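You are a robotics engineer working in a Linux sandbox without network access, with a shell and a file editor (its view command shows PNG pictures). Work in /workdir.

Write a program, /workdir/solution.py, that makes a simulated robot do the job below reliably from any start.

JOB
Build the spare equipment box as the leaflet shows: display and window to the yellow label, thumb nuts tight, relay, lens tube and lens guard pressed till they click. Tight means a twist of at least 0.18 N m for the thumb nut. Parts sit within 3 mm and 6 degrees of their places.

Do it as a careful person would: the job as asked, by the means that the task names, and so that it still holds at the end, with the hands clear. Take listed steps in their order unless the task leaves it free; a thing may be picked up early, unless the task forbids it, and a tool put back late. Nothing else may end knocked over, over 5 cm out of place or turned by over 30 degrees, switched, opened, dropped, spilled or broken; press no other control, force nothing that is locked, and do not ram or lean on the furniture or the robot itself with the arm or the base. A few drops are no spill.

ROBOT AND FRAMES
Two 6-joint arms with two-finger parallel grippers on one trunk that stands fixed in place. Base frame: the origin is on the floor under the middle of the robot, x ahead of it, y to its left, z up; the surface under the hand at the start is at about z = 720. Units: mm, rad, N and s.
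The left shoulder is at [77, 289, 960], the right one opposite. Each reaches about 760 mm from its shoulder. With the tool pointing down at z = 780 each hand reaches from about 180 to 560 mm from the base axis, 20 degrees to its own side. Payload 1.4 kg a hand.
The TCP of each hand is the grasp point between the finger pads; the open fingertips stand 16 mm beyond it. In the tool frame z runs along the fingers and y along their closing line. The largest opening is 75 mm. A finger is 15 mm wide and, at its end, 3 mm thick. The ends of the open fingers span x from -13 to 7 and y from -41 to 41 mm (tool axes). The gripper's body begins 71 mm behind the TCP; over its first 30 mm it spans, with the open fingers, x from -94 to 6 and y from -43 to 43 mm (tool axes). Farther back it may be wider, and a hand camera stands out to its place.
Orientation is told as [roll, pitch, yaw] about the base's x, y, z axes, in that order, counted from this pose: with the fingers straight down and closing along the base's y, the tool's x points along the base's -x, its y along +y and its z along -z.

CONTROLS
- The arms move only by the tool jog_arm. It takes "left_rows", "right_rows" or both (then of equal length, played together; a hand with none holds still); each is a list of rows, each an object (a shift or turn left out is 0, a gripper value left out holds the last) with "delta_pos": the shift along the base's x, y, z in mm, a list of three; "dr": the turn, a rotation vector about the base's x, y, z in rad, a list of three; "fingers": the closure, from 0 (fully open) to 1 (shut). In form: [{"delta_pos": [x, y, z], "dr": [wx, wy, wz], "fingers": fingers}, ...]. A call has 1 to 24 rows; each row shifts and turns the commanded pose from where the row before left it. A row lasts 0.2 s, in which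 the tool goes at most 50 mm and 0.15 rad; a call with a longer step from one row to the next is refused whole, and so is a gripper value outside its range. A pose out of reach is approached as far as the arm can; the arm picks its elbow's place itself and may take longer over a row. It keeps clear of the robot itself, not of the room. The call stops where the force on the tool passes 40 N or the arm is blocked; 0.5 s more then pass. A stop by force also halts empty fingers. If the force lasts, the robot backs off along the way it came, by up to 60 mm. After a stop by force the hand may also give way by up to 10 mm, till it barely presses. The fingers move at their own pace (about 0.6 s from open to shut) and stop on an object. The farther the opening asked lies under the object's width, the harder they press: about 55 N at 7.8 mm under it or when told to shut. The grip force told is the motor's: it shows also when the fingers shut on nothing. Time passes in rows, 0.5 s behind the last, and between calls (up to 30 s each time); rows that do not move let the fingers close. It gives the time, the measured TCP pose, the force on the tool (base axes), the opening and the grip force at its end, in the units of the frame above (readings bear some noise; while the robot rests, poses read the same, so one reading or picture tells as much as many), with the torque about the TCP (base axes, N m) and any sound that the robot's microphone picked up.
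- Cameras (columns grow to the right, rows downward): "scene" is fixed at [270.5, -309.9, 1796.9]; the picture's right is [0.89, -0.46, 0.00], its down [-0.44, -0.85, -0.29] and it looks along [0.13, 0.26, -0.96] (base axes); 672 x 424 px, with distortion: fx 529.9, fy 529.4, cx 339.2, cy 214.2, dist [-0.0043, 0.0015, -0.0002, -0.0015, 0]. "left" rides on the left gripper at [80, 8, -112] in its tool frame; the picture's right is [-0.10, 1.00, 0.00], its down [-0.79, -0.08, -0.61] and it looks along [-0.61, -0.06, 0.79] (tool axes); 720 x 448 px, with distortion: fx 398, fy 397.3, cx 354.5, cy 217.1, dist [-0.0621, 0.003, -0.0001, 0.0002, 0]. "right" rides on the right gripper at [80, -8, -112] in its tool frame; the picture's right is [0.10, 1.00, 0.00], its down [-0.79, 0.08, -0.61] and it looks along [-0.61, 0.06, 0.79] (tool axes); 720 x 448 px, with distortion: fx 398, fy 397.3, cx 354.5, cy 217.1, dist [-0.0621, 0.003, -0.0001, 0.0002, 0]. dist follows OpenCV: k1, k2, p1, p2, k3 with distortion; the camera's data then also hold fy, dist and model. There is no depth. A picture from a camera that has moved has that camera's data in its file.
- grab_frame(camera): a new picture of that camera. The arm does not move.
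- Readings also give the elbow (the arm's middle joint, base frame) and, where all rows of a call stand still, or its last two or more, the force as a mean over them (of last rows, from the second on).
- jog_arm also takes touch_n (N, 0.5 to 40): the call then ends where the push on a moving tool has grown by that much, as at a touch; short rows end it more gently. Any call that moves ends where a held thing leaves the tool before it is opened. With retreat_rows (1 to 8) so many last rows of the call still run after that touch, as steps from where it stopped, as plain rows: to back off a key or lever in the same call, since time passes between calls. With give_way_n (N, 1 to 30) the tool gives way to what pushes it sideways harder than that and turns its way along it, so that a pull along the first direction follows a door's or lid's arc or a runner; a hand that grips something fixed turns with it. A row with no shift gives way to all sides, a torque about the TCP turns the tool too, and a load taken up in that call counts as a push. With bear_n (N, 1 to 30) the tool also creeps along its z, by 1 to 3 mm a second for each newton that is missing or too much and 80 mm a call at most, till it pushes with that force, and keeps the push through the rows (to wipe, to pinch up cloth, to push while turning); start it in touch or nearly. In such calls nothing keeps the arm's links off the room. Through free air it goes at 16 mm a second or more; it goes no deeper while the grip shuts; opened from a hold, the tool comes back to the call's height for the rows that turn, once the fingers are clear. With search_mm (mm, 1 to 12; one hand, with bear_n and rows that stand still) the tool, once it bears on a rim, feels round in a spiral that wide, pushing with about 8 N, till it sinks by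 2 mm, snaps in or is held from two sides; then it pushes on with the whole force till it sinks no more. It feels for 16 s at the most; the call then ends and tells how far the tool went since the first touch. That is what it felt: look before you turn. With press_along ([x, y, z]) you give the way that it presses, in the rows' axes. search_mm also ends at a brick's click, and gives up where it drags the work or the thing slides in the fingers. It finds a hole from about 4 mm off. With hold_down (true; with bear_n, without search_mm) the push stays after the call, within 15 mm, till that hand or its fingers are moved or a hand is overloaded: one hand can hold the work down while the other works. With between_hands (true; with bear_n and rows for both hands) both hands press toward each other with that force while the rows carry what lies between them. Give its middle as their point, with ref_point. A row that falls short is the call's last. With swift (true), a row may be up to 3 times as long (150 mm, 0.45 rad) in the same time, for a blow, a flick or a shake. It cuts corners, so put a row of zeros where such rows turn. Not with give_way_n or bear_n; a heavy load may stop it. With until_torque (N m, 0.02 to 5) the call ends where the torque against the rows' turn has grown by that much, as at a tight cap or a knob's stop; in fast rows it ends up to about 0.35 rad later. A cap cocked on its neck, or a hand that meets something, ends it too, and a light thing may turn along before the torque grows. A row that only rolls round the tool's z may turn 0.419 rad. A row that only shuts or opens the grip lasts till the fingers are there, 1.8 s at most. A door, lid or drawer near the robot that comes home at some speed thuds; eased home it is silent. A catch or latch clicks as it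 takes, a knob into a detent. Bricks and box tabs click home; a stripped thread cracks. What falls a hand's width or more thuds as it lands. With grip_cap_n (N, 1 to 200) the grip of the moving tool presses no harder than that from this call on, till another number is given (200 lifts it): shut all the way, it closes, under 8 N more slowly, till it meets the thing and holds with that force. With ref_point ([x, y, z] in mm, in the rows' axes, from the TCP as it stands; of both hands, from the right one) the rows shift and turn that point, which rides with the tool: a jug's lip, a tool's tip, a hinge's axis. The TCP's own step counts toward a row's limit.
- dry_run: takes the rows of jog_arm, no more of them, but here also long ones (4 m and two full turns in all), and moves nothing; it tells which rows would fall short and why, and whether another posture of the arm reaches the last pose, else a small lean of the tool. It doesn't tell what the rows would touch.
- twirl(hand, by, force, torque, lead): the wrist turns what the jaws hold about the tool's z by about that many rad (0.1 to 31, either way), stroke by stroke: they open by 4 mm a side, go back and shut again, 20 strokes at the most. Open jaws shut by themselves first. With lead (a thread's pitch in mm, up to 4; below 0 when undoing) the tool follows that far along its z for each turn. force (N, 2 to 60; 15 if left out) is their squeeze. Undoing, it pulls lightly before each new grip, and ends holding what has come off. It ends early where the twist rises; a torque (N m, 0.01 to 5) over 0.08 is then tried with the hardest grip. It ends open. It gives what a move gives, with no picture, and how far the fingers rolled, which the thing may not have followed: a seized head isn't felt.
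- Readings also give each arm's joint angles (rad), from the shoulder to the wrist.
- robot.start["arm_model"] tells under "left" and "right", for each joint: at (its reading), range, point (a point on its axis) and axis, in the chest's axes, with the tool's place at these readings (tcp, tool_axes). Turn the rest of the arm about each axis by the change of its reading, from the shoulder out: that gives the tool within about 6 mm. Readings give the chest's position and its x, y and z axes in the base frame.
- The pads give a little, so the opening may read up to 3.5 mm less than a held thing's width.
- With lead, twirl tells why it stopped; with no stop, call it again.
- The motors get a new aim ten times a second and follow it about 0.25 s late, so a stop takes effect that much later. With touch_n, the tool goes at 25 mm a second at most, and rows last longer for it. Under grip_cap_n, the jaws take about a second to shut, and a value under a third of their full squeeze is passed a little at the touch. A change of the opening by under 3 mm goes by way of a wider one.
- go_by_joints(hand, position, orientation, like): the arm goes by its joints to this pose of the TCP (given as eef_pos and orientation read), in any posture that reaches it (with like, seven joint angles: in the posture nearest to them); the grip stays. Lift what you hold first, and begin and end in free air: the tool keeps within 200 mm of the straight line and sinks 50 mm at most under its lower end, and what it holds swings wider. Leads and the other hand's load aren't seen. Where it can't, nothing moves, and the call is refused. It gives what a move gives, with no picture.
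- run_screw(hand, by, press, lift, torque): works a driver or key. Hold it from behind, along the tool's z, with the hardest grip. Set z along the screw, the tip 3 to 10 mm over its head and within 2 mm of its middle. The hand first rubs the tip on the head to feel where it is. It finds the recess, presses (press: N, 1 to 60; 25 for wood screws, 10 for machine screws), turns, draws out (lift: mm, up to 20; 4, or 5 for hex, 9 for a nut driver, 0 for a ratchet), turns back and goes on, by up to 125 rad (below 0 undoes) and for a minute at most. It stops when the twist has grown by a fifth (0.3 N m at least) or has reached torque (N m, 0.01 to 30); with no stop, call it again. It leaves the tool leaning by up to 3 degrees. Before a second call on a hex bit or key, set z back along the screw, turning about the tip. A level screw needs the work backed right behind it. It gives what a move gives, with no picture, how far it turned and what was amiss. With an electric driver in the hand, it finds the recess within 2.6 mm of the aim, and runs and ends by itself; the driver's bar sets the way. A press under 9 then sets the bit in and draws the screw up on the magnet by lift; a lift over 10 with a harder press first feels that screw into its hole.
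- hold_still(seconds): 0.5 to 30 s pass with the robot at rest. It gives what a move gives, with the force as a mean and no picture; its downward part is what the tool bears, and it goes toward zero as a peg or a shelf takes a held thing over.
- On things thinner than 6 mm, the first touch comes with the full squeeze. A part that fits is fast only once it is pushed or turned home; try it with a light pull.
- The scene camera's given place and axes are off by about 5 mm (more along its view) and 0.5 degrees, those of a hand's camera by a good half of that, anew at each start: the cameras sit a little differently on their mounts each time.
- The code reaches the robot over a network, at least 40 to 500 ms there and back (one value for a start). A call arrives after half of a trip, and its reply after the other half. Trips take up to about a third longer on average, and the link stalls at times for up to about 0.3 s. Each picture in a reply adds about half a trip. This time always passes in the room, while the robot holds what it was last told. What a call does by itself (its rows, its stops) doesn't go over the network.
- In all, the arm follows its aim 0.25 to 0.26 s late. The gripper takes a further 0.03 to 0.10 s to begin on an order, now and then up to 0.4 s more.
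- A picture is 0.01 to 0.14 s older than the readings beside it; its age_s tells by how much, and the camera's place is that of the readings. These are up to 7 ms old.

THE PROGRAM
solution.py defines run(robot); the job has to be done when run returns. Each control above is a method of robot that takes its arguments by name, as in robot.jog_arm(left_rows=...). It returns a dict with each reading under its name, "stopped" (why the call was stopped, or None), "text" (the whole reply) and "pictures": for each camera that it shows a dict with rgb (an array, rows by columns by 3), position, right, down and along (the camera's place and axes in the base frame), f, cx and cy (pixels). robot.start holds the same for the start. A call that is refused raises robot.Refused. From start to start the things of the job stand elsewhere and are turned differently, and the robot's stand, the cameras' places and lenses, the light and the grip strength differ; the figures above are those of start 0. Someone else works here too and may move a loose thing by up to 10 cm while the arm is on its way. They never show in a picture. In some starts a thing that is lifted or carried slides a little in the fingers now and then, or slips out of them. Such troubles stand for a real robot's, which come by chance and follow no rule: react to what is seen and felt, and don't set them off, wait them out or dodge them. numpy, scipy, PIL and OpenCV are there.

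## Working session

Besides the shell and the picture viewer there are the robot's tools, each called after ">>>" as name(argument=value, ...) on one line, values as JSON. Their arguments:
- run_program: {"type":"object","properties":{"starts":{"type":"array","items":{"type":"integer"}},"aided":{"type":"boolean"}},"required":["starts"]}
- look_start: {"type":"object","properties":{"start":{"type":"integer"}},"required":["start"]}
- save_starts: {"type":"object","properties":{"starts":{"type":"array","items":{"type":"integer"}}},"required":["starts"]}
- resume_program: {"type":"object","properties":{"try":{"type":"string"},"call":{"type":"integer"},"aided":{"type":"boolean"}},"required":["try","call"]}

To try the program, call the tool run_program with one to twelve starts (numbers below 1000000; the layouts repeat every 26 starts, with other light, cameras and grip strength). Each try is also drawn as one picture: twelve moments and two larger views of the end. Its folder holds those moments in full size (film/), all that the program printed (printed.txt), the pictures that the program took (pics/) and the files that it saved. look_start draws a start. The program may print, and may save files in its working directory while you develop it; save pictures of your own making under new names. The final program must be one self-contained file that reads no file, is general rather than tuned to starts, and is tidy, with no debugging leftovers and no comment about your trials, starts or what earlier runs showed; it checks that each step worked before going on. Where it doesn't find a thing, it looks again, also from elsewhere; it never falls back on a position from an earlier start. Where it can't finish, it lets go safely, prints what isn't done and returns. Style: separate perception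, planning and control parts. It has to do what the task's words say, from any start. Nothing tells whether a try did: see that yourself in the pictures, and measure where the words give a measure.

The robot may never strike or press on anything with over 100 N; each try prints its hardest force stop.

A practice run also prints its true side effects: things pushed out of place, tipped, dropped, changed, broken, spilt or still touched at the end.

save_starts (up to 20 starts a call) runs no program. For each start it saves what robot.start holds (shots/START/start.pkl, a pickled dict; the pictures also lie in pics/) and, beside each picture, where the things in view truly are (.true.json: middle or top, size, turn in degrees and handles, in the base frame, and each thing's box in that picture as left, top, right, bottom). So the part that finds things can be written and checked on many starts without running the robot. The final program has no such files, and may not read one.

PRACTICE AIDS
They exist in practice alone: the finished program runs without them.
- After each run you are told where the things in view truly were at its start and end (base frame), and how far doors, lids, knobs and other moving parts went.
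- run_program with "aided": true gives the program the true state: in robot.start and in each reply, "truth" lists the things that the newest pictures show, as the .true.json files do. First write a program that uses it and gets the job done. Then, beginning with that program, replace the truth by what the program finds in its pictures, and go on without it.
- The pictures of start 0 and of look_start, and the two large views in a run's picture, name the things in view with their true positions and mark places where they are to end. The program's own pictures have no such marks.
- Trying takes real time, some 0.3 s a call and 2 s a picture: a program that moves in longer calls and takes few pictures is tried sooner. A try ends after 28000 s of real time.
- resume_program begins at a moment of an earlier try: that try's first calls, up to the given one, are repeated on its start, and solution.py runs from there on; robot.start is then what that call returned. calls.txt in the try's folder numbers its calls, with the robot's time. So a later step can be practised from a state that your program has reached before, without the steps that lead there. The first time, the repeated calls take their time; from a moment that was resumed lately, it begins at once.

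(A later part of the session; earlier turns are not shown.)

```bash
cd /workdir && cat src/g_detect.py src/h_survey.py
```

```text
# ======================================================================================
# Perception: finding parts by colour and outline
# ======================================================================================

# Colours are told against the table's: log(red / green), log(blue / green), log(brightness).
ANY = 9.0
TONES = {
    "black": ((-0.1, 0.35), (-0.1, 0.3), (-ANY, -0.95)),
    "charcoal": ((0.03, 0.35), (0.0, 0.25), (-ANY, -0.25)),
    "grey": ((0.0, 0.25), (0.02, 0.22), (-0.35, ANY)),
    "white": ((-0.02, 0.3), (-0.05, 0.22), (0.1, ANY)),
    "yellow": ((0.05, 0.55), (-ANY, -0.28), (-ANY, ANY)),
    "orange": ((0.5, 1.15), (-ANY, -0.18), (-ANY, ANY)),
    "red": ((0.55, ANY), (-0.3, 0.3), (-ANY, ANY)),
    "green": ((-ANY, -0.22), (-ANY, -0.22), (-ANY, ANY)),
    "slate": ((-0.32, -0.02), (0.14, 0.45), (-1.1, ANY)),
    "blue": ((-ANY, -0.3), (0.42, ANY), (-ANY, ANY)),
    "table": ((-0.13, 0.085), (-0.13, 0.085), (-1.1, 0.9)),
}
# Where each kind shows which colour: (colours, radius, height, on a side or on top, middle).
PAINTS = {
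    "damper": [("black", 9.9, 8, "side"), ("black charcoal grey", 6.7, 14.7, "top")],
    "sleeve": [("white", 5.2, 45.6, "top")],
    "nut": [("yellow", 8.5, 13.9, "top"), ("yellow", 12.4, 9, "side")],
    "guard": [("yellow", 8.5, 13.2, "top"), ("yellow", 12.9, 7, "side")],
    "cell": [("green", 6.8, 12, "side"), ("green", 6.8, 24, "side")],
    "drier": [("slate", 8.8, 17, "side"), ("white", 4, 32.8, "top")],
    "tube": [("red", 7.8, 13, "side"), ("red", 6.4, 23.8, "top")],
    "relay": [("orange", 6, 30.1, "top")],
    "gauge": [("grey white", 14, 35.4, "top"), ("red black charcoal", 1.5, 41.5, "top")],
    "plate": [("blue", 12, 4.4, "top", GAUGE_SEAT)],
    "hood": [("grey white", 10, 49.6, "top", (40, 0)), ("grey white", 10, 49.6, "top", (-40, 0)),
             ("black charcoal", 3, 66.9, "top", (0, HOOD_HANDLE_Y))],
    "bracket": [("grey white", 28, 19.3, "top")],
}
# For the small kinds: the colours of the blob that gives one away, its radius and its height.
BLOBS = {"damper": ("black charcoal", 9, 9), "nut": ("yellow", 12, 10), "guard": ("yellow", 12, 9),
         "cell": ("green", 6.5, 17), "drier": ("slate", 6, 8), "tube": ("red", 7.5, 14),
         "relay": ("orange", 10, 24), "sleeve": (None, 7, 45.6)}
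# The colours that a part shows when it has toppled.
BODIES = {"damper": "black charcoal", "sleeve": "white grey", "nut": "yellow", "guard": "yellow", "cell": "green",
          "drier": "slate white", "tube": "red", "relay": "orange", "gauge": "grey white black charcoal"}
# For the large kinds: the height of the face whose outline gives one away.
FACES = {"bracket": 19.3, "hood": 49.6, "plate": 4.4, "gauge": 35.4}


class Grid:
    """Square cells over a part of the table. Maps on it have a row for each y and a column for each x."""

    def __init__(self, low, high, cell=2.0):
        self.low, self.cell = np.array(low, float), cell
        self.size = tuple(int(n) for n in np.ceil((np.array(high) - self.low) / cell / 8) * 8)

    def place(self, column, row):
        return self.low + self.cell * np.stack([column, row], -1)

    def cells(self, points):
        return (points[..., :2] - self.low) / self.cell

    def points(self):
        return self.place(*np.meshgrid(*map(np.arange, self.size)))

    def pixels(self, picture, z):
        """Each cell's pixel at the level z, and whether the picture shows it."""
        coarse = self.place(*np.meshgrid(*[np.arange(-4.5, n + 8, 8) for n in self.size]))
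        local = picture.pose.inv()(np.dstack([coarse, np.full(coarse.shape[:2], z)]))
        pixels = np.where(local[..., 2:] > 40, picture.pixels(local), -1e4).astype(np.float32)
        pixels = cv2.resize(pixels, None, fx=8, fy=8)[8:-8, 8:-8]
        return pixels, cv2.remap(picture.free, pixels, None, cv2.INTER_NEAREST)


WORK_AREA = Grid((180, -720), (860, 520))
FLOOR = Grid((20, -800), (908, 760), 1.0)


def table_colour(pictures):
    """The table's colour as one camera sees it."""
    points = Grid((260, -540), (700, 320), 16).points.reshape(-1, 2)
    points = np.column_stack([points, np.full(len(points), TABLE_Z)])
    return np.median(np.vstack([p.colours(p.project(points[visible(p, points, ())])) for p in pictures]), 0)


def tones_of(picture, rgb):
    r, g, b = np.moveaxis(np.log((rgb + np.float32(6)) / (picture.table + 6).astype(np.float32)), -1, 0)
    return r - g, b - g, (r + g + b) / 3


def likeness(tones, names):
    """How well tones match one of the named colours, from 0 to 1."""
    def one(name):
        inside = [np.minimum(tone - low, high - tone) / soft
                  for tone, (low, high), soft in zip(tones, TONES[name], (0.06, 0.06, 0.2))]
        return np.clip(np.minimum.reduce(inside) + 0.5, 0, 1)
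    return np.maximum.reduce([one(name) for name in names.split()])


def paint_points(pose, eye, radius, z, face, middle=(0, 0)):
    """Points on a ring of a part's side or top, as far as it faces the eye."""
    away = pose.inv()(eye)
    a = np.arctan2(away[1], away[0]) + np.linspace(-1, 1, 9) * (0.7 if face == "side" else 2.8)
    points = pose(np.column_stack([middle[0] + radius * np.cos(a), middle[1] + radius * np.sin(a), 0 * a + z]))
    return points if face == "side" or away[2] > z + 0.2 * norm(away) else points[:0]


def seen_tones(picture, points, blockers=()):
    return tones_of(picture, picture.colours(picture.project(points[visible(picture, points, blockers)])))


def colour_match(pictures, kind, pose, blockers=()):
    """How well the pictures show the kind's colours at this pose, from 0 to 1."""
    shape, matches = SHAPES[kind], []
    core = pose(shape.middle + 0.6 * (shape.hulls[0] - shape.middle))
    for names, *place in [(BODIES[kind],)] if toppled(pose) else PAINTS[kind]:
        values = np.concatenate([likeness(seen_tones(p, paint_points(pose, p.pose.p, *place) if place else core, blockers), names)
                                 for p in pictures])
        if len(values):
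            matches.append((values.sum() + 0.5) / (len(values) + 1))
    return float(np.mean(matches) + min(matches)) / 2 if matches else 0.5


def ring_mean(image, cell, inner, outer):
    n = int(outer / cell + 1)
    radius = np.hypot(*np.mgrid[-n:n + 1, -n:n + 1]) * cell
    kernel = np.clip(np.minimum(outer - radius, radius - inner) / cell + 0.5, 0, 1)
    return cv2.filter2D(image, -1, (kernel / kernel.sum()).astype(np.float32))


def peaks(image, width, least, most):
    """Columns and rows of the highest local maxima."""
    rows, columns = np.nonzero((image >= cv2.dilate(image, np.ones((width, width), np.uint8))) & (image > least))
    order = np.argsort(-image[rows, columns])[:most]
    return columns[order], rows[order]


def blob_map(picture, kind, grid, level):
    """How much each cell looks like a blob of a small part's colour and size, and whether it shows well."""
    names, radius, z = BLOBS[kind]
    pixels, shown = grid.pixels(picture, level + z)
    tones = tones_of(picture, cv2.remap(picture.rgb, pixels, None, cv2.INTER_LINEAR))
    if names:
        cue = cv2.GaussianBlur(likeness(tones, names) * shown, (0, 0), 0.3 * radius / grid.cell)
        value = ring_mean(cue, grid.cell, -9, radius) - 1.2 * ring_mean(cue, grid.cell, 1.7 * radius, 2.2 * radius)
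    else:
        hole, rim, outside = (ring_mean(tones[2], grid.cell, *r) for r in ((-9, 2), (4, 6.5), (8.5, 11)))
        value = cv2.dilate(2 * (rim - np.maximum(hole, outside)) * (rim > -0.1), np.ones((3, 3), np.uint8))
    shown = shown * (np.hypot(*(grid.points - picture.pose.p[:2]).T).T < 1.8 * (picture.pose.p[2] - TABLE_Z))
    return np.clip(value, 0, 1) * shown, shown


def blob_guesses(pictures, kind, grid, level):
    """Poses at which the pictures, taken together, show a blob of a small part's colour and size."""
    values, shown = map(sum, zip(*(blob_map(picture, kind, grid, level) for picture in pictures)))
    value = cv2.blur((values / (shown + 0.5)).astype(np.float32), (3, 3))
    return [upright(*place, level) for place in grid.place(*peaks(value, 7, 0.06, 2 * COUNTS[kind] + 6))]


def outline_guesses(pictures, grid, points, ways, colours=None, most=10):
    """Level moves that bring an outline, and the colours inside it, to where the pictures taken together show them."""
    sums, tints, weights = 0.0, 0.0, 0.4
    for picture in pictures:
        pixels, shown = grid.pixels(picture, np.median(points[:, 2]))
        shown = cv2.erode(shown, np.ones((3, 3), np.uint8))
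        flat = cv2.remap(picture.rgb, pixels, None, cv2.INTER_LINEAR, borderMode=cv2.BORDER_REPLICATE)
        sums = sums + np.array([cv2.dilate(layer, np.ones((3, 3), np.uint8)) for layer in edge_layers(flat, shown)], np.float32)
        tints = tints + shown * (0.3 + 0.7 * likeness(tones_of(picture, flat), colours) if colours else 1.0)
        weights = weights + shown.astype(np.float32)
    layers = np.pad(sums / weights / 255, ((0, 0), (64, 64), (64, 64)))
    best, best_yaw = np.zeros(grid.size[::-1], np.float32), np.zeros(grid.size[::-1])
    for yaw in np.linspace(-np.pi, np.pi, 2 * int(max(0.6 * np.hypot(*points[:, :2].T).max(), 12)), endpoint=False):
        shifts = np.round(points @ rot_z(yaw).T / grid.cell).astype(int) + 64
        value = np.zeros_like(best)
        for (column, row, _), layer in zip(shifts, layer_of(ways @ rot_z(yaw + np.pi / 2).T)):
            value += layers[layer, row:row + grid.size[1], column:column + grid.size[0]]
        best_yaw[value > best] = yaw
        best = np.maximum(best, value)
    best = best / len(points) * (cv2.blur((tints / weights).astype(np.float32), (5, 5)) if colours else 1)
    columns, rows = peaks(cv2.blur(best, (3, 3)), 11, 0.15, most)
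    return [upright(*place, 0.0, yaw) for place, yaw in zip(grid.place(columns, rows), best_yaw[rows, columns])]


def face_guesses(pictures, kind, grid, level=TABLE_Z, most=10):
    """Poses at which the outline of a large part's face shows."""
    points, ways, _ = SHAPES[kind].edges(1e4 * UP, 9.0)
    face = np.abs(points[:, 2] - FACES[kind]) < 0.1
    return [move.raised(level) for move in outline_guesses(pictures, grid, points[face] + level * UP, ways[face], most=most)]


def toppled_guesses(pictures, kind, grid, level, lie):
    """Poses at which the outline shows that a part has from above when it lies so."""
    pose = resting(kind, lie, level * UP)
    points, ways, _ = SHAPES[kind].edges(pose.inv()(1e4 * UP), 3.0)
    return [move @ pose for move in outline_guesses(pictures, grid, pose(points), ways @ pose.R.T, BODIES[kind], 5)]


def best_views(pictures, shape, pose, blockers, most=5):
    """The pictures that show most of a shape from nearest."""
    corners = pose(shape.corners)
    worth = {p: visible(p, corners, blockers).mean() ** 2 / norm(p.pose.p - pose.p) for p in pictures if in_view(p, shape, pose)}
    return sorted((p for p in worth if worth[p] > 0), key=worth.get, reverse=True)[:most]


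def check_guess(pictures, kind, guess, blockers=()):
    """Fits a part near a guessed pose. The fit's score also counts its colours."""
    shape = SHAPES[kind]
    pictures = best_views(pictures, shape, guess, blockers)
    if not pictures or colour_match(pictures, kind, guess, blockers) < 0.12:
        return Fit(guess)
    freedom = freedom_of((3, 3, 0), (0, 0, 3)) if kind in FACES else freedom_of((3.5, 3.5, 2), (0, 0, 12))
    fit = fit_shape(pictures, shape, guess, freedom, blockers)
    rise = fit.pose.p[2] - guess.p[2]
    return Fit(fit.pose.raised(-rise * (abs(rise) < 3)), fit.score * colour_match(pictures, kind, fit.pose, blockers), fit.count)


def distinct(items, place_of, distance):
    """Those items that lie farther than the distance from all kept before them."""
    kept = []
    for item in items:
        if all(norm(place_of(item)[:2] - place_of(other)[:2]) > distance for other in kept):
            kept.append(item)
    return kept


def ranked(fits, kind):
    fits = sorted((fit for fit in fits if fit.count), key=lambda fit: -fit.weight)
    return distinct(fits, lambda fit: footing(kind, fit.pose), 10)


def find(pictures, kind, grid=WORK_AREA, blockers=(), level=TABLE_Z):
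    """All places that look like an upright part of this kind on this level, the likeliest first."""
    guesses = (face_guesses if kind in FACES else blob_guesses)(pictures, kind, grid, level)
    yaws = np.arange(6) * np.pi / 6 if kind == "relay" else (0, np.pi) if kind in ("plate", "hood") else (0,)
    return ranked((check_guess(pictures, kind, g @ Pose(R=rot_z(yaw)), blockers) for g in guesses for yaw in yaws), kind)


def find_toppled(pictures, kind, grid, blockers, level):
    """All places that look like a toppled part of this kind on this level, the likeliest first."""
    guesses = [guess for lie in LIES[kind] for guess in toppled_guesses(pictures, kind, grid, level, lie)]
    if kind not in LIKE_ENDS:
        guesses += [guess.moved((0, 0, 0, 0, 0, np.pi), footing(kind, guess)) for guess in guesses]
    return ranked((check_guess(pictures, kind, guess, blockers) for guess in guesses), kind)


# ======================================================================================
# Perception: the whole table
# ======================================================================================

FOUND = 0.3
LOW_LEVELS = [TABLE_Z, TABLE_Z + 8]
# The marked area on a part's front side: half its width, its y, its least and greatest height.
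FRONTS = {"bracket": (28, -52.4, 7, 14), "gauge": (34, -19.4, 6, 34)}


def overall(scores):
    """How well a whole picture agreed with the belief."""
    return sum(score * count for score, count in scores.values()) / (sum(count for _, count in scores.values()) + 20)


def find_bracket(pictures):
    """The picture in which the bracket shows best while the cameras are only roughly known, and its fit there."""
    best, middle = (None, Fit(Pose())), WORK_AREA.points.mean((0, 1))
    centres = {picture: picture.on_level(picture.centre - (0, 60), TABLE_Z)[:2] for picture in pictures}
    for picture, centre in sorted(centres.items(), key=lambda entry: norm(entry[1] - middle)):
        for guess in face_guesses([picture], "bracket", Grid(centre - 330, centre + 330, 3.0), most=3):
            if colour_match([picture], "bracket", guess) > 0.2:
                fit = fit_shape([picture], SHAPES["bracket"], guess, freedom_of((4, 4, 6), (1.5, 1.5, 2)))
                best = max(best, (picture, fit), key=lambda entry: entry[1].weight * (entry[1].count > 150))
        if best[1].weight > 0.62:
            break
    return best


def calibrate(belief, pictures, first=None):
    """Learns from those pictures that agree with the parts known so far, and gives them."""
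    def shown(picture):
        belief.aim(picture)
        return np.inf if picture is first else len(expected_edges(picture, belief.placed(belief.standing())))

    used = []
    for picture in 2 * sorted(pictures, key=shown, reverse=True):
        if picture not in used:
            belief.note_joints(picture.side, picture.joints)
            kept = belief.mean.copy(), belief.cov.copy()
            if overall(belief.observe(picture)) > 0.4:
                used.append(picture)
            else:
                belief.mean, belief.cov = kept
                belief.aim(picture)
    return used


def is_free(kind, pose, placed):
    """Whether no known part is in the place of this one."""
    points = pose(SHAPES[kind].middle + 0.5 * (SHAPES[kind].corners - SHAPES[kind].middle))
    return all((shape.distance(there.inv()(points)) < 0).mean() < 0.3 for shape, there in placed)


def name_parts(belief, pictures, kinds, level=TABLE_Z):
    """Finds the lost parts of these kinds. A place that looks like two kinds goes to the one that it suits better."""
    lost, known = [t for t in belief.things if t.where == "lost" and t.kind in kinds], belief.placed(belief.standing())
    fits = {kind: [fit for fit in find(pictures, kind, blockers=known, level=level) if fit.weight > FOUND and is_free(kind, fit.pose, known)]
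            for kind in {thing.kind for thing in lost}}
    places = distinct([fit.pose.p for found in fits.values() for fit in found], lambda place: place, 10)
    table = [[next((fit for fit in fits[thing.kind] if norm(fit.pose.p[:2] - place[:2]) <= 10), Fit(None))
              for place in places] for thing in lost]
    weights = np.reshape([[fit.weight for fit in row] for row in table], (len(lost), len(places)))
    for row, column in zip(*linear_sum_assignment(weights, maximize=True)):
        if weights[row, column] > 0:
            belief.put(lost[row], table[row][column].pose)


def map_table(belief, pictures):
    """Works out the hands' errors and the parts' places together. Gives whether the bracket was found."""
    first, fit = find_bracket(pictures)
    if fit.weight < 0.4:
        return False
    belief.put(belief.of_kind("bracket")[0], upright(*fit.pose.p[:2], yaw=fit.pose.yaw), shift=25, turn=4)
    own, shares = [p for p in pictures if p.side == first.side], {side: 0.4 if side == first.side else 1.0 for side in SIDES}
    calibrate(belief, own, first)
    belief.doubt(shares, 3.0)
    calibrate(belief, own, first)
    name_parts(belief, own, FACES)
    calibrate(belief, pictures)
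    for kinds, level in ((FACES, TABLE_Z), (BLOBS, TABLE_Z), *((COUNTS, level) for level in LOW_LEVELS)):
        if any(thing.where == "lost" and thing.kind in kinds for thing in belief.things):
            name_parts(belief, pictures, kinds, level)
            belief.doubt(dict.fromkeys(SIDES, 0.4), 2.0)
            calibrate(belief, pictures)
    return True


def levels_near(belief, thing):
    """The heights on which a part may have come to rest round the place where it was."""
    under = [t for t in belief.standing([thing]) if t.kind in FACES and norm((belief.pose(t).p - belief.pose(thing).p)[:2]) < t.shape.radius + 60]
    return LOW_LEVELS + [t.z + FACES[t.kind] for t in under if thing.kind != "bracket"]


def locate(belief, pictures, thing, grid, levels, guesses=()):
    """The best fit of a part that may stand or lie on any of these levels, or at one of the guessed poses."""
    kind = thing.kind
    others = belief.placed(belief.standing(belief.assembly() if kind == "bracket" else [thing]))
    fits = [check_guess(pictures, kind, guess, others) for guess in guesses]
    for level in levels:
        fits += find(pictures, kind, grid, others, level) + find_toppled(pictures, kind, grid, others, level)
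    return max((fit for fit in fits if is_free(kind, fit.pose, others)), key=lambda fit: fit.weight, default=Fit(None))


def display_match(colours):
    """How much a patch with one sample a millimetre looks like the gauge's framed display."""
    pattern = np.ones((23, 63), np.float32)
    pattern[2:-1, 1:] = 0
    pattern[4:-3, 3:50] = 0.8
    brightness = np.log(colours.mean(2) + 6)
    return cv2.matchTemplate(brightness, cv2.GaussianBlur(pattern, (0, 0), 1.2), cv2.TM_CCOEFF_NORMED).max()


def front_evidence(pictures, kind, pose, blockers):
    """Above 0 if the front's mark shows on the side where this pose has it, below 0 if it belongs on the other."""
    half, y, low, high = FRONTS[kind]
    x, z = np.meshgrid(np.arange(-half, half + 1), np.arange(low, high + 1))
    mark, total = np.dstack([x, np.full(x.shape, y), z]), 0.0
    for picture, (sign, turned) in itertools.product(pictures, ((1, pose), (-1, pose @ Pose(R=rot_z(np.pi))))):
        eye = turned.inv()(picture.pose.p) - mark.mean((0, 1))
        detail = picture.focal[0] * -eye[1] / (eye @ eye)
        if detail > 0.25 and visible(picture, turned(mark[::3, ::3].reshape(-1, 3)), blockers).mean() > 0.9:
            colours = picture.colours(picture.project(turned(mark)))
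            match = display_match(colours) if kind == "gauge" else likeness(tones_of(picture, colours), "yellow").mean()
            total += sign * min(detail / 0.5, 1) * np.clip((match - 0.4) / 0.3, -1, 1)
    return total


def table_votes(picture, placed):
    """For each pixel, its votes for and against the bare table. A known part counts a little for it."""
    table = likeness(tones_of(picture, cv2.blur(picture.rgb, (3, 3))), "table") > 0.5
    votes = np.dstack([5 * table, 5 * ~table, ~table]).astype(np.uint8)
    for shape, pose in placed:
        for hull in shape.hulls if in_view(picture, shape, pose) else ():
            outline = cv2.convexHull(np.round(picture.project(pose(hull))).astype(np.int32))
            cv2.fillConvexPoly(votes, outline, (1, 0, 0))
            cv2.polylines(votes, [outline], True, (1, 0, 0), 7)
    return votes * picture.free[..., None]


def clutter_map(pictures, placed):
    """On the floor's grid: how high other things stand on each cell, and whether it is bare table.

    A cell is filled up to the first level through which the table shows. What fewer than two pictures
    speak for is taken to be of middling height at the most."""
    grid = Grid(FLOOR.low, FLOOR.low + FLOOR.size, 3.0)
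    levels = np.array([0, 12, 22, 35, 50, 70, 100, 140, 200, 280], np.float32)
    votes = np.zeros((len(levels), *grid.size[::-1], 3), np.int16)
    for picture in pictures:
        ballot = table_votes(picture, placed)
        votes += np.array([cv2.remap(ballot, grid.pixels(picture, TABLE_Z + level)[0], None, cv2.INTER_NEAREST) for level in levels])
    clear, filled, witnesses = np.moveaxis(votes, -1, 0)
    empty = (4 * clear > filled) | ((witnesses < 2) & (levels[:, None, None] >= 70))
    empty[-1] = True
    heights = cv2.morphologyEx(levels[empty.argmax(0)], cv2.MORPH_OPEN, np.ones((2, 2), np.uint8))
    x, y = grid.points[0, :, 0], grid.points[:, 0, 1]
    front_edge = x[(x < 330) & ((heights[np.abs(y) < 450] > 0).mean(0) > 0.6)].max(initial=FLOOR.low[0])
    beyond = np.broadcast_to(x < front_edge + 12, heights.shape)
    maps = np.where(beyond, 0, heights), ((heights == 0) & ~beyond).astype(np.uint8)
    return [cv2.resize(image, FLOOR.size, interpolation=cv2.INTER_NEAREST) for image in maps]
```

```bash
cd /workdir && cat src/k_room.py src/l_grips.py
```

```text
# ======================================================================================
# Planning: free space
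# ======================================================================================

FIXED = "fixed"
ROBOT_BODY = [Box((-100, -425, 0), (170, 425, 155)), Cylinder(70, 0, 300, 60, 300), Cylinder(70, 0, 300, 60, -300)]
# Clearances: level, upright.
FINGER_MARGIN, BODY_MARGIN, TRAVEL_MARGIN = (2, 1.4), (7, 5), (16, 14)


def disc(radius):
    return cv2.getStructuringElement(cv2.MORPH_ELLIPSE, (2 * int(radius) + 1,) * 2)


def floor_cells(points):
    """Rows and columns on the floor's grid."""
    cells = np.clip(np.round(FLOOR.cells(points)).astype(int), 0, np.array(FLOOR.size) - 1)
    return cells[..., 1], cells[..., 0]


def paint_hull(image, corners, value, grow=0):
    outline = cv2.convexHull(np.round(FLOOR.cells(corners) * 16).astype(np.int32))
    cv2.fillConvexPoly(image, outline, value, shift=4)
    if grow:
        cv2.polylines(image, [outline], True, value, 2 * grow, shift=4)


class Clutter:
    """What is not part of the job: how high it stands over the table, and where the table is bare.

    The rim of low clutter is mostly its blind side, so the fingers may go there if they have to."""

    def __init__(self, heights, bare):
        self.plain, self.bare = heights.astype(np.uint16), bare.copy()
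        for solid in ROBOT_BODY:
            paint_hull(self.plain, solid.corners(), solid.corners()[:, 2].max())
        self.heights = {level: cv2.dilate(self.plain, disc(level)) for level, _ in (FINGER_MARGIN, BODY_MARGIN, TRAVEL_MARGIN)}
        self.with_rim = self.heights[FINGER_MARGIN[0]]
        self.heights[FINGER_MARGIN[0]] = np.where(self.with_rim > 50, self.with_rim, cv2.erode(self.plain, disc(7)))

    def grazed(self, points):
        """How many points lie in the clutter, its rim included."""
        return int((points[:, 2] - FINGER_MARGIN[1] < TABLE_Z + self.with_rim[floor_cells(points)]).sum())

    def without(self, corners):
        """The clutter less the small patches that a part with these corners turns out to have been."""
        _, patches, sizes, _ = cv2.connectedComponentsWithStats((self.plain > 0).astype(np.uint8))
        under = np.zeros_like(self.bare)
        paint_hull(under, corners, 1)
        gone = np.isin(patches, [n for n in np.unique(patches[under > 0]) if sizes[n, cv2.CC_STAT_AREA] < 4 * under.sum() + 600])
        return Clutter(self.plain * ~gone, self.bare | gone)

    def rim(self):
        """Points along the outline of all that stands on the table."""
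        outlines = cv2.findContours((self.with_rim > 0).astype(np.uint8), cv2.RETR_LIST, cv2.CHAIN_APPROX_NONE)[0]
        places = FLOOR.place(*np.vstack([np.zeros((1, 2))] + [outline[::8, 0] for outline in outlines]).T)
        return np.column_stack([places, np.full(len(places), TABLE_Z)])


class Room:
    """Height maps of the table with parts on it. What clears them also clears them from straight above."""

    def __init__(self, clutter, poses):
        self.clutter, self.poses = clutter, poses
        hulls = [(pose(hull), thing) for thing, pose in poses.items() for hull in thing.shape.hulls]
        hulls.sort(key=lambda entry: entry[0][:, 2].max())
        self.owners = [FIXED] + [thing for _, thing in hulls]
        self.tops = np.array([TABLE_Z] + [corners[:, 2].max() for corners, _ in hulls])
        self.maps = {level: np.zeros(FLOOR.size[::-1], np.uint8) for level in clutter.heights}
        for (level, image), (number, (corners, _)) in itertools.product(self.maps.items(), enumerate(hulls, 1)):
            paint_hull(image, corners, number, level)

    def blockers(self, points, margin):
        """The parts that come within the margin of these points; FIXED stands for all else."""
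        level, gap = margin
        cells, low = floor_cells(points), points[:, 2] - gap
        numbers = self.maps[level][cells]
        found = {self.owners[n] for n in np.unique(numbers[low < self.tops[numbers]])}
        return found | ({FIXED} if (low < TABLE_Z + self.clutter.heights[level][cells]).any() else set())

    def hand_blockers(self, side, tool, opening):
        return self.blockers(tool(finger_points(opening)), FINGER_MARGIN) | self.blockers(tool(body_points(side)), BODY_MARGIN)

    def tidied(self):
        """The room without the small loose parts."""
        return Room(self.clutter, {thing: pose for thing, pose in self.poses.items() if thing.where == "built" or thing.shape.radius > 60})

    def clearance(self, reserved=()):
        """For each cell, the distance to the nearest part, clutter, table edge or reserved hull."""
        free = (self.clutter.bare & (self.maps[FINGER_MARGIN[0]] == 0)).astype(np.uint8)
        for corners in reserved:
            paint_hull(free, corners, 0)
        return cv2.distanceTransform(free, cv2.DIST_L2, 5)


@functools.cache
def one_finger():
    points = []
    for z in np.concatenate([np.arange(FINGER_TIP, -20, -3), np.arange(-20, -66, -5)]):
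        far, thick = (np.interp(-z, -FINGER[:, 0], FINGER[:, n]) for n in (1, 2))
        step = 3.5 if z > -20 else 6
        points += [(x, y, z) for x in np.linspace(far, FINGER_FRONT, int((FINGER_FRONT - far) / step) + 2)
                   for y in np.linspace(0, thick, int(thick / step) + 2)]
    return np.array(points)


def finger_points(opening):
    finger = one_finger() + (0, opening / 2, 0)
    return np.vstack([finger, finger * (1, -1, 1)])


@functools.cache
def body_points(side):
    """Points on the gripper's body, the wrist, the camera's stalk and the camera."""
    x, y, _ = MOUNTS[side].p
    cube = MOUNTS[side](Box((-10, -10, -20), (10, 10, 0)).skin(10))
    boxes = Box((-94, -45, -101), (6, 45, -68)), Box((-84, -40, -205), (-4, 40, -101)), Box((0, y - 8, -140), (x, y + 8, -120))
    return np.vstack([cube, *(box.skin(12) for box in boxes)])


def hand_touches(side, tool, opening, shape, pose):
    """Whether the open hand comes too near to this one shape."""
    local = pose.inv() @ tool
    return (shape.distance(local(finger_points(opening))).min() < 1.2
            or shape.distance(local(body_points(side))).min() < 6)


# ======================================================================================
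# Planning: paths
# ======================================================================================

def joints_for(belief, side, tool):
    """The joint readings at which the hand truly has this pose, or None if it can't."""
    found = belief.joints_at(side, tool)
    return found[1] if found and all(map(within_limits, found)) else None


def between(a, b, share):
    return Pose(a.p + share * (b.p - a.p), rot_of(share * vector_of(b.R @ a.R.T)) @ a.R)


def lifted(belief, side, tool, level):
    """The pose raised to at least this level, and drawn in or out until the arm reaches it with no less ease."""
    bearing, _ = polar_of(side, tool.p)
    found = belief.joints_at(side, tool)
    elbow = min(EASY_ELBOW, found[1][2] - 0.03) if found else EASY_ELBOW
    for back in sorted(range(-100, 200, 10), key=abs):
        raised = tool.raised(max(level - tool.p[2], 0)).shifted(rot_z(bearing) @ (-back, 0, 0))
        joints = joints_for(belief, side, raised)
        if joints is not None and joints[2] > elbow:
            return raised
    return None


def viewpoints(belief, point, distance=330.0, rolls=(0.0, 0.9, -0.9), tilt=0.0):
    """Sides and tool poses from which a point shows well above the fingers, those nearest to the tilt first."""
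    found = []
    for side, roll in itertools.product(SIDES, rolls):
        for lean in sorted(np.arange(-0.15, 0.8, 0.075), key=lambda lean: abs(lean - tilt)):
            axes = tool_axes(polar_of(side, point)[0] + roll, lean)
            tool = Pose(point - axes @ (MOUNTS[side].p + distance * rot_y(-0.45)[:, 2]), axes)
            joints = joints_for(belief, side, tool)
            if joints is not None and joints[2] > EASY_ELBOW and 200 < tool.p[0] < 640 and tool.p[2] > TABLE_Z + 125:
                found.append((abs(lean - tilt) + 0.1 * abs(roll), side, tool))
                break
    return [entry[1:] for entry in sorted(found, key=lambda entry: entry[0])]


def side_views(belief, pose):
    """Viewpoints from which a part's front or back shows, those that face it most squarely first."""
    views = viewpoints(belief, pose.p + 15 * UP, 300.0, (0.0, 0.7, -0.7, 1.4, -1.4), 0.3)
    return sorted(views, key=lambda view: -abs(unit(pose.inv()(view[1](MOUNTS[view[0]].p)))[1]))


def plan_route(belief, room, side, start, goal, opening, load=()):
    """The lowest clear way across: the poses over start and goal between which the joints turn evenly.

    load holds the corners of what is carried, in the tool's frame."""
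    cloud = np.vstack([finger_points(opening)[::3], body_points(side)[::2], np.reshape(load, (-1, 3))])
    for level in np.arange(max(start.p[2], goal.p[2]) - 60, 1080, 15):
        ends = [lifted(belief, side, tool, level) for tool in (start, goal)]
        if None in ends:
            break
        a, b = (belief.joints_at(side, tool)[0] for tool in ends)
        across = (belief.frame(side) @ forward(side, q) for q in np.linspace(a, b, int(np.abs(b - a).max() / 0.03) + 2))
        slanted = [between(tool, end, share) for tool, end in zip((start, goal), ends)
                   for share in (0.25, 0.5, 0.75) if norm(tool.p[:2] - end.p[:2]) > 1]
        if not (any(room.blockers(tool(cloud), TRAVEL_MARGIN) for tool in across)
                or any(room.blockers(tool(cloud), FINGER_MARGIN) for tool in slanted)):
            return ends
    return None


# ======================================================================================
# Planning: grips
# ======================================================================================

@dataclass(frozen=True)
class Hold:
    """Where a part can be pinched. The fingers stay above `floor` and go `ahead` of the point `at`.

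    `across` is their closing line, if only one fits."""
    width: float
    floor: float
    across: float = None
    at: tuple = (0.0, 0.0)
    cost: float = 0.0
    ahead: float = 0.0


ALONG_X, ALONG_Y = 0.0, np.pi / 2
HOLDS = {
    "damper": [Hold(20, 3.5)],
    "sleeve": [Hold(14, 22), Hold(14, 31, cost=0.5)],
    "nut": [Hold(25, 4.5)],
    "cell": [Hold(14, 14)],
    "drier": [Hold(18, 14)],
    "relay": [Hold(18, 14, ALONG_Y), Hold(24, 14, ALONG_X, ahead=3.5)],
    "tube": [Hold(16, 7)],
    "guard": [Hold(26, 3.5)],
    "gauge": [Hold(39.5, 18, ALONG_Y), Hold(9.5, 37, cost=3)],
    "plate": [Hold(46.7, 6.5, ALONG_Y, GAUGE_SEAT), Hold(23.4, 6.5, at=DRIER_SEAT, cost=3),
              Hold(19.6, 6.5, at=CELL_SEAT, cost=3), Hold(3.5, 6.5, ALONG_X, (-36.8, -26.0), 5), Hold(3.5, 6.5, ALONG_X, (36.8, -26.0), 5)],
    "hood": [Hold(15, 53, ALONG_Y, (0.0, HOOD_HANDLE_Y)), Hold(44, 53, ALONG_X, (0.0, HOOD_HANDLE_Y), cost=0.5)],
    "bracket": [Hold(5, 27, at=stud) for stud in STUDS],
}
ORIENTED = ("plate", "gauge", "hood")
TILTS = np.radians([0, 10, 20, 28, 35, 41, 46, *range(50, 69, 2)])
BUILD_TILTS = TILTS[:1]
# Tilts a quarter turn apart at which both the camera and the gripper's body clear the table.
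TIPPED = {np.radians(a): np.radians(b) for a, b in ((52, -38), (-38, 52))}
LOWEST_PINCH = 11.5
NUT_REST, NUT_PITCH, NUT_OPENING = 6.0, 1.0, 35.0
HEADINGS = np.radians(np.arange(-105, 106, 15))
PICK_GAPS, RELEASE_GAPS = (10.0, 6.5, 4.0), (5.0, 3.0)


@dataclass
class Grip:
    """A hand's way to hold a part at one pose.

    `up` is the upward direction in the part's frame, `clear` how far the hand must rise to be over the part."""
    side: str
    hold: Hold
    tilt: float
    heading: float
    tool: Pose
    opening: float
    up: np.ndarray
    clear: float
    blockers: set
    cost: float
    key: tuple


def holds_at(kind, pose):
    """The level frame in which a part at this pose has its holds, and the holds."""
    if not toppled(pose):
        return pose, HOLDS[kind]
    on_head = pose.lean > 2.4
    x, y, _ = pose.R[:, 0 if on_head else 2]
    frame = upright(*footing(kind, pose), np.arctan2(y, x))
    length, width, height = np.ptp(frame.inv()(pose(SHAPES[kind].corners)), axis=0)
    floor = max(height / 2, LOWEST_PINCH) - 9.5
    if not on_head:
        return frame, [Hold(width, floor, ALONG_Y)]
    return frame, [Hold(width, floor)] if HOLDS[kind][0].across is None else [Hold(width, floor, ALONG_Y), Hold(length, floor, ALONG_X)]


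def grip_tool(hold, frame, heading, tilt):
    axes = tool_axes(heading, tilt)
    height = hold.floor + 7 * np.cos(tilt) + 6.5 * abs(np.sin(tilt))
    return Pose(frame((*hold.at, height)) + rot_z(heading)[:, 0] * hold.ahead - axes @ PINCH, axes)


def make_grip(belief, room, thing, pose, side, hold, heading, tilt, gaps, rise, tool=None):
    """This grip with its best opening, or None if the arm can't take it and rise from it.

    Two grips with the same key hold a part in the same way."""
    tool = tool or grip_tool(hold, holds_at(thing.kind, pose)[0], heading, tilt)
    joints = [joints_for(belief, side, tool.raised(z)) for z in (0, rise)]
    if any(q is None for q in joints):
        return None
    bend = min(q[2] for q in joints) - STRAIGHT_ELBOW
    cost = hold.cost + 3 * abs(tilt) + 0.3 * joints[0][5] ** 2 + abs(joints[0][4]) + 6 * max(0.55 - bend, 0)
    key = side, hold, tilt, round(np.degrees(heading - pose.yaw)) % 360 if thing.kind in ORIENTED else 0
    clear = pose(thing.shape.corners)[:, 2].max() - tool(one_finger())[:, 2].min() + 4
    if hand_touches(side, tool, hold.width + 3, thing.shape, pose):
        return None
    best, when_shut = None, room.blockers(tool(finger_points(hold.width)), FINGER_MARGIN)
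    for number, gap in enumerate(gaps):
        opening = min(hold.width + 2 * gap, FULL_OPENING)
        blockers = room.hand_blockers(side, tool, opening) | when_shut
        if FIXED not in blockers and not hand_touches(side, tool, opening, thing.shape, pose):
            hindrance = 10 * len(blockers) + np.sqrt(room.clutter.grazed(tool(finger_points(opening))))
            grip = Grip(side, hold, tilt, heading, tool, opening, pose.R[2], clear, blockers, cost + number + hindrance, key)
            best = grip if best is None or grip.cost < best.cost else best
            if not hindrance:
                break
    return best


def headings_for(side, hold, frame):
    if hold.across is None:
        return polar_of(side, frame((*hold.at, 0)))[0] + HEADINGS
    return frame.yaw + hold.across + np.array([-1, 1]) * np.pi / 2


def grips_at(belief, room, thing, pose, tilts=TILTS, gaps=PICK_GAPS, rise=50.0):
    """The grips that can take the part at this pose or leave it there, the best first.

    A small part at the end of the arm's reach is pinched high up with the very fingertips."""
    def grips_with(holds):
        for side, hold in itertools.product(SIDES, holds):
            for heading in headings_for(side, hold, frame):
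                made = (make_grip(belief, room, thing, pose, side, hold, heading, tilt, gaps, rise) for tilt in tilts)
                yield from itertools.islice(filter(None, made), 3)

    frame, holds = holds_at(thing.kind, pose)
    grips = list(grips_with(holds))
    if not grips and thing.shape.radius < 60 and len(tilts) > 1:
        top = pose(thing.shape.hulls[0])[:, 2].max() - frame.p[2]
        grips = grips_with([replace(hold, floor=max(hold.floor, top - 9), ahead=-5.0) for hold in holds])
    return sorted(grips, key=lambda grip: grip.cost)


def tipping_grips(belief, room, thing, pose):
    """The grips with which a toppled part can be tipped a quarter turn towards upright, the best first."""
    frame, holds = holds_at(thing.kind, pose)
    grips = []
    for side, hold, tilt in itertools.product(SIDES, holds, TIPPED):
        for heading in headings_for(side, hold, frame):
            quarter = tool_axes(heading, TIPPED[tilt]) @ tool_axes(heading, tilt).T
            after = head_up(thing.kind, resting(thing.kind, quarter @ pose.R, np.zeros(3)))
            if after.lean < pose.lean - 0.7:
                short = max(LOWEST_PINCH - after(thing.shape.middle)[2], 0)
                tool = grip_tool(hold, frame, heading, tilt).shifted(short * quarter[2])
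                grips.append(make_grip(belief, room, thing, pose, side, hold, heading, tilt, PICK_GAPS, 40.0, tool))
    return sorted(filter(None, grips), key=lambda grip: grip.cost)


def followed(grip, planned, pose):
    """The tool's pose for a grip that was planned with the part at another pose."""
    if grip.hold.across is None:
        return grip.tool.shifted(pose((*grip.hold.at, 0)) - planned((*grip.hold.at, 0)))
    return pose @ planned.inv() @ grip.tool


def nut_tool(side, pose, angle):
    """The tool's pose on a nut, rolled by an angle from the arm's bearing."""
    return grip_tool(HOLDS["nut"][0], pose.raised(0.5), polar_of(side, pose.p)[0] + angle, 0.0)


def roll_angle(side, tool, pose):
    """The angle by which a tool on a nut is rolled from the arm's bearing."""
    return wrap(np.arctan2(-tool.R[1, 0], -tool.R[0, 0]) - polar_of(side, pose.p)[0])


def can_roll(belief, side, pose, angle):
    joints = joints_for(belief, side, nut_tool(side, pose.raised(NUT_REST), angle))
    return joints is not None and joints[2] > STRAIGHT_ELBOW + 0.2


def roll_range(belief, side, pose):
    """The least and the greatest angle to which the hand can roll round a nut at this pose."""
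    def limit(angles):
        return max(itertools.takewhile(lambda angle: can_roll(belief, side, pose, angle), angles), key=abs, default=angles[0])

    return limit(np.linspace(-0.4, -1.6, 13)), limit(np.linspace(0.4, 1.6, 13))


def best_by_key(grips):
    return {grip.key: grip for grip in reversed(grips) if not grip.blockers}


# ======================================================================================
# Planning: carrying a part
# ======================================================================================

SPOT_GRID = Grid((230, -680), (710, 640), 12).points.reshape(-1, 2)
EASY_REACH, UPRIGHT_REACH = (260.0, 450.0), 462.0


@dataclass
class Move:
    """One hand takes a part with one grip and leaves it at a pose with the matching one."""
    thing: Thing
    pick: Grip
    place: Grip
    pose: Pose


def free_spots(room, thing, giver, takers, reserved, near, most=14):
    """Places on the table for a part, within the giver's reach and as near to a taker as may be."""
    spare = room.clearance(reserved)[floor_cells(SPOT_GRID)] - thing.shape.radius
    reach = {side: np.linalg.norm(SPOT_GRID - ARM_BASE[side][:2], axis=1) for side in SIDES}
    awkward = {side: np.abs(r - np.clip(r, *EASY_REACH)) for side, r in reach.items()}
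    cost = (np.minimum.reduce([awkward[side] for side in takers]) / 10 + awkward[giver] / 40
            + np.maximum(45 - spare, 0) / 5 + np.linalg.norm(SPOT_GRID - near[:2], axis=1) / 400)
    spots = []
    for n in np.argsort(cost):
        if spare[n] > 10 and all(norm(SPOT_GRID[n] - spot) > 35 for spot in spots):
            spots.append(SPOT_GRID[n])
            if len(spots) == most:
                break
    return spots


def table_places(belief, room, thing, pose, pick, spot, tilt):
    """The ways in which a part held with this grip can be put down at a spot with this tilt, the best first."""
    for turn in sorted(HEADINGS, key=abs):
        heading = polar_of(pick.side, spot)[0] + turn
        there = resting(thing.kind, tool_axes(heading, tilt) @ tool_axes(pick.heading, pick.tilt).T @ pose.R, np.array([*spot, TABLE_Z]))
        place = make_grip(belief, room, thing, there, pick.side, pick.hold, heading, tilt, RELEASE_GAPS[:1], 50.0,
                          there @ pose.inv() @ pick.tool)
        if place and not place.blockers:
            yield Move(thing, pick, place, there)


def table_move(belief, room, thing, picks, suits=None, takers=SIDES, reserved=(), tipped=False):
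    """A move with one of these grips to a free spot, and to a pose that suits what comes next; or None."""
    pose = belief.pose(thing)
    for pick in sorted(best_by_key(picks).values(), key=lambda grip: grip.cost + 4 * (grip.side not in takers))[:5]:
        for spot in free_spots(room, thing, pick.side, takers, reserved, pose.p):
            for move in table_places(belief, room, thing, pose, pick, spot, TIPPED[pick.tilt] if tipped else pick.tilt):
                if suits is None or suits(head_up(thing.kind, move.pose)):
                    return move
                if pick.hold.across is None and thing.kind not in ORIENTED and not toppled(move.pose):
                    break
    return None


def in_the_way(room, move):
    """The parts that keep a part from being put down as planned."""
    floor = move.pose(move.thing.shape.skin) * (1, 1, 0) + (TABLE_Z + 6) * UP
    return (room.blockers(floor, BODY_MARGIN) | room.hand_blockers(move.place.side, move.place.tool, move.place.opening)) - {FIXED}


def return_move(belief, room, thing, grip, load):
    """The move that puts a held part on a free spot the way it was taken up, or None."""
    pose = grip.tool @ load
    pose = Pose(pose.p, rot_of(np.cross(pose.R @ grip.up, UP)) @ pose.R)
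    grip = replace(grip, tool=pose @ load.inv())
    spots = free_spots(room, thing, grip.side, [grip.side], (), pose.p)
    return next((move for spot in spots for move in table_places(belief, room, thing, pose, grip, spot, grip.tilt)), None)


def righting_move(belief, room, thing):
    """The next move towards standing a toppled part up, or None; and the grips that were thought of."""
    def can_go_on(pose):
        return not toppled(pose) or best_by_key(tipping_grips(belief, room, thing, pose))

    pose = belief.pose(thing)
    move = table_move(belief, room, thing, tipping_grips(belief, room, thing, pose), can_go_on, tipped=True)
    picks = grips_at(belief, room, thing, pose)
    return move or table_move(belief, room, thing, picks, can_go_on), picks


def seating_move(belief, room, thing, pose, places):
    """The next move towards one of these grips on a seat at this pose, or None; and the grips that were thought of.

    If there is no other way, small parts may have to be cleared from the spot where the move ends."""
    def staging(among):
        def can_go_on(there):
            return (min(polar_of(side, there.p)[1] for side in takers) < UPRIGHT_REACH + 60
                    and set(places) & set(best_by_key(grips_at(belief, among, thing, there, BUILD_TILTS))))

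        return table_move(belief, among, thing, picks, can_go_on, takers)

    picks, takers = grips_at(belief, room, thing, belief.pose(thing)), {grip.side for grip in places.values()}
    moves = [Move(thing, pick, places[key], pose) for key, pick in best_by_key(picks).items() if key in places]
    if moves:
        return min(moves, key=lambda move: move.pick.cost + move.place.cost), picks
    return places and (staging(room) or staging(room.tidied())), picks
```

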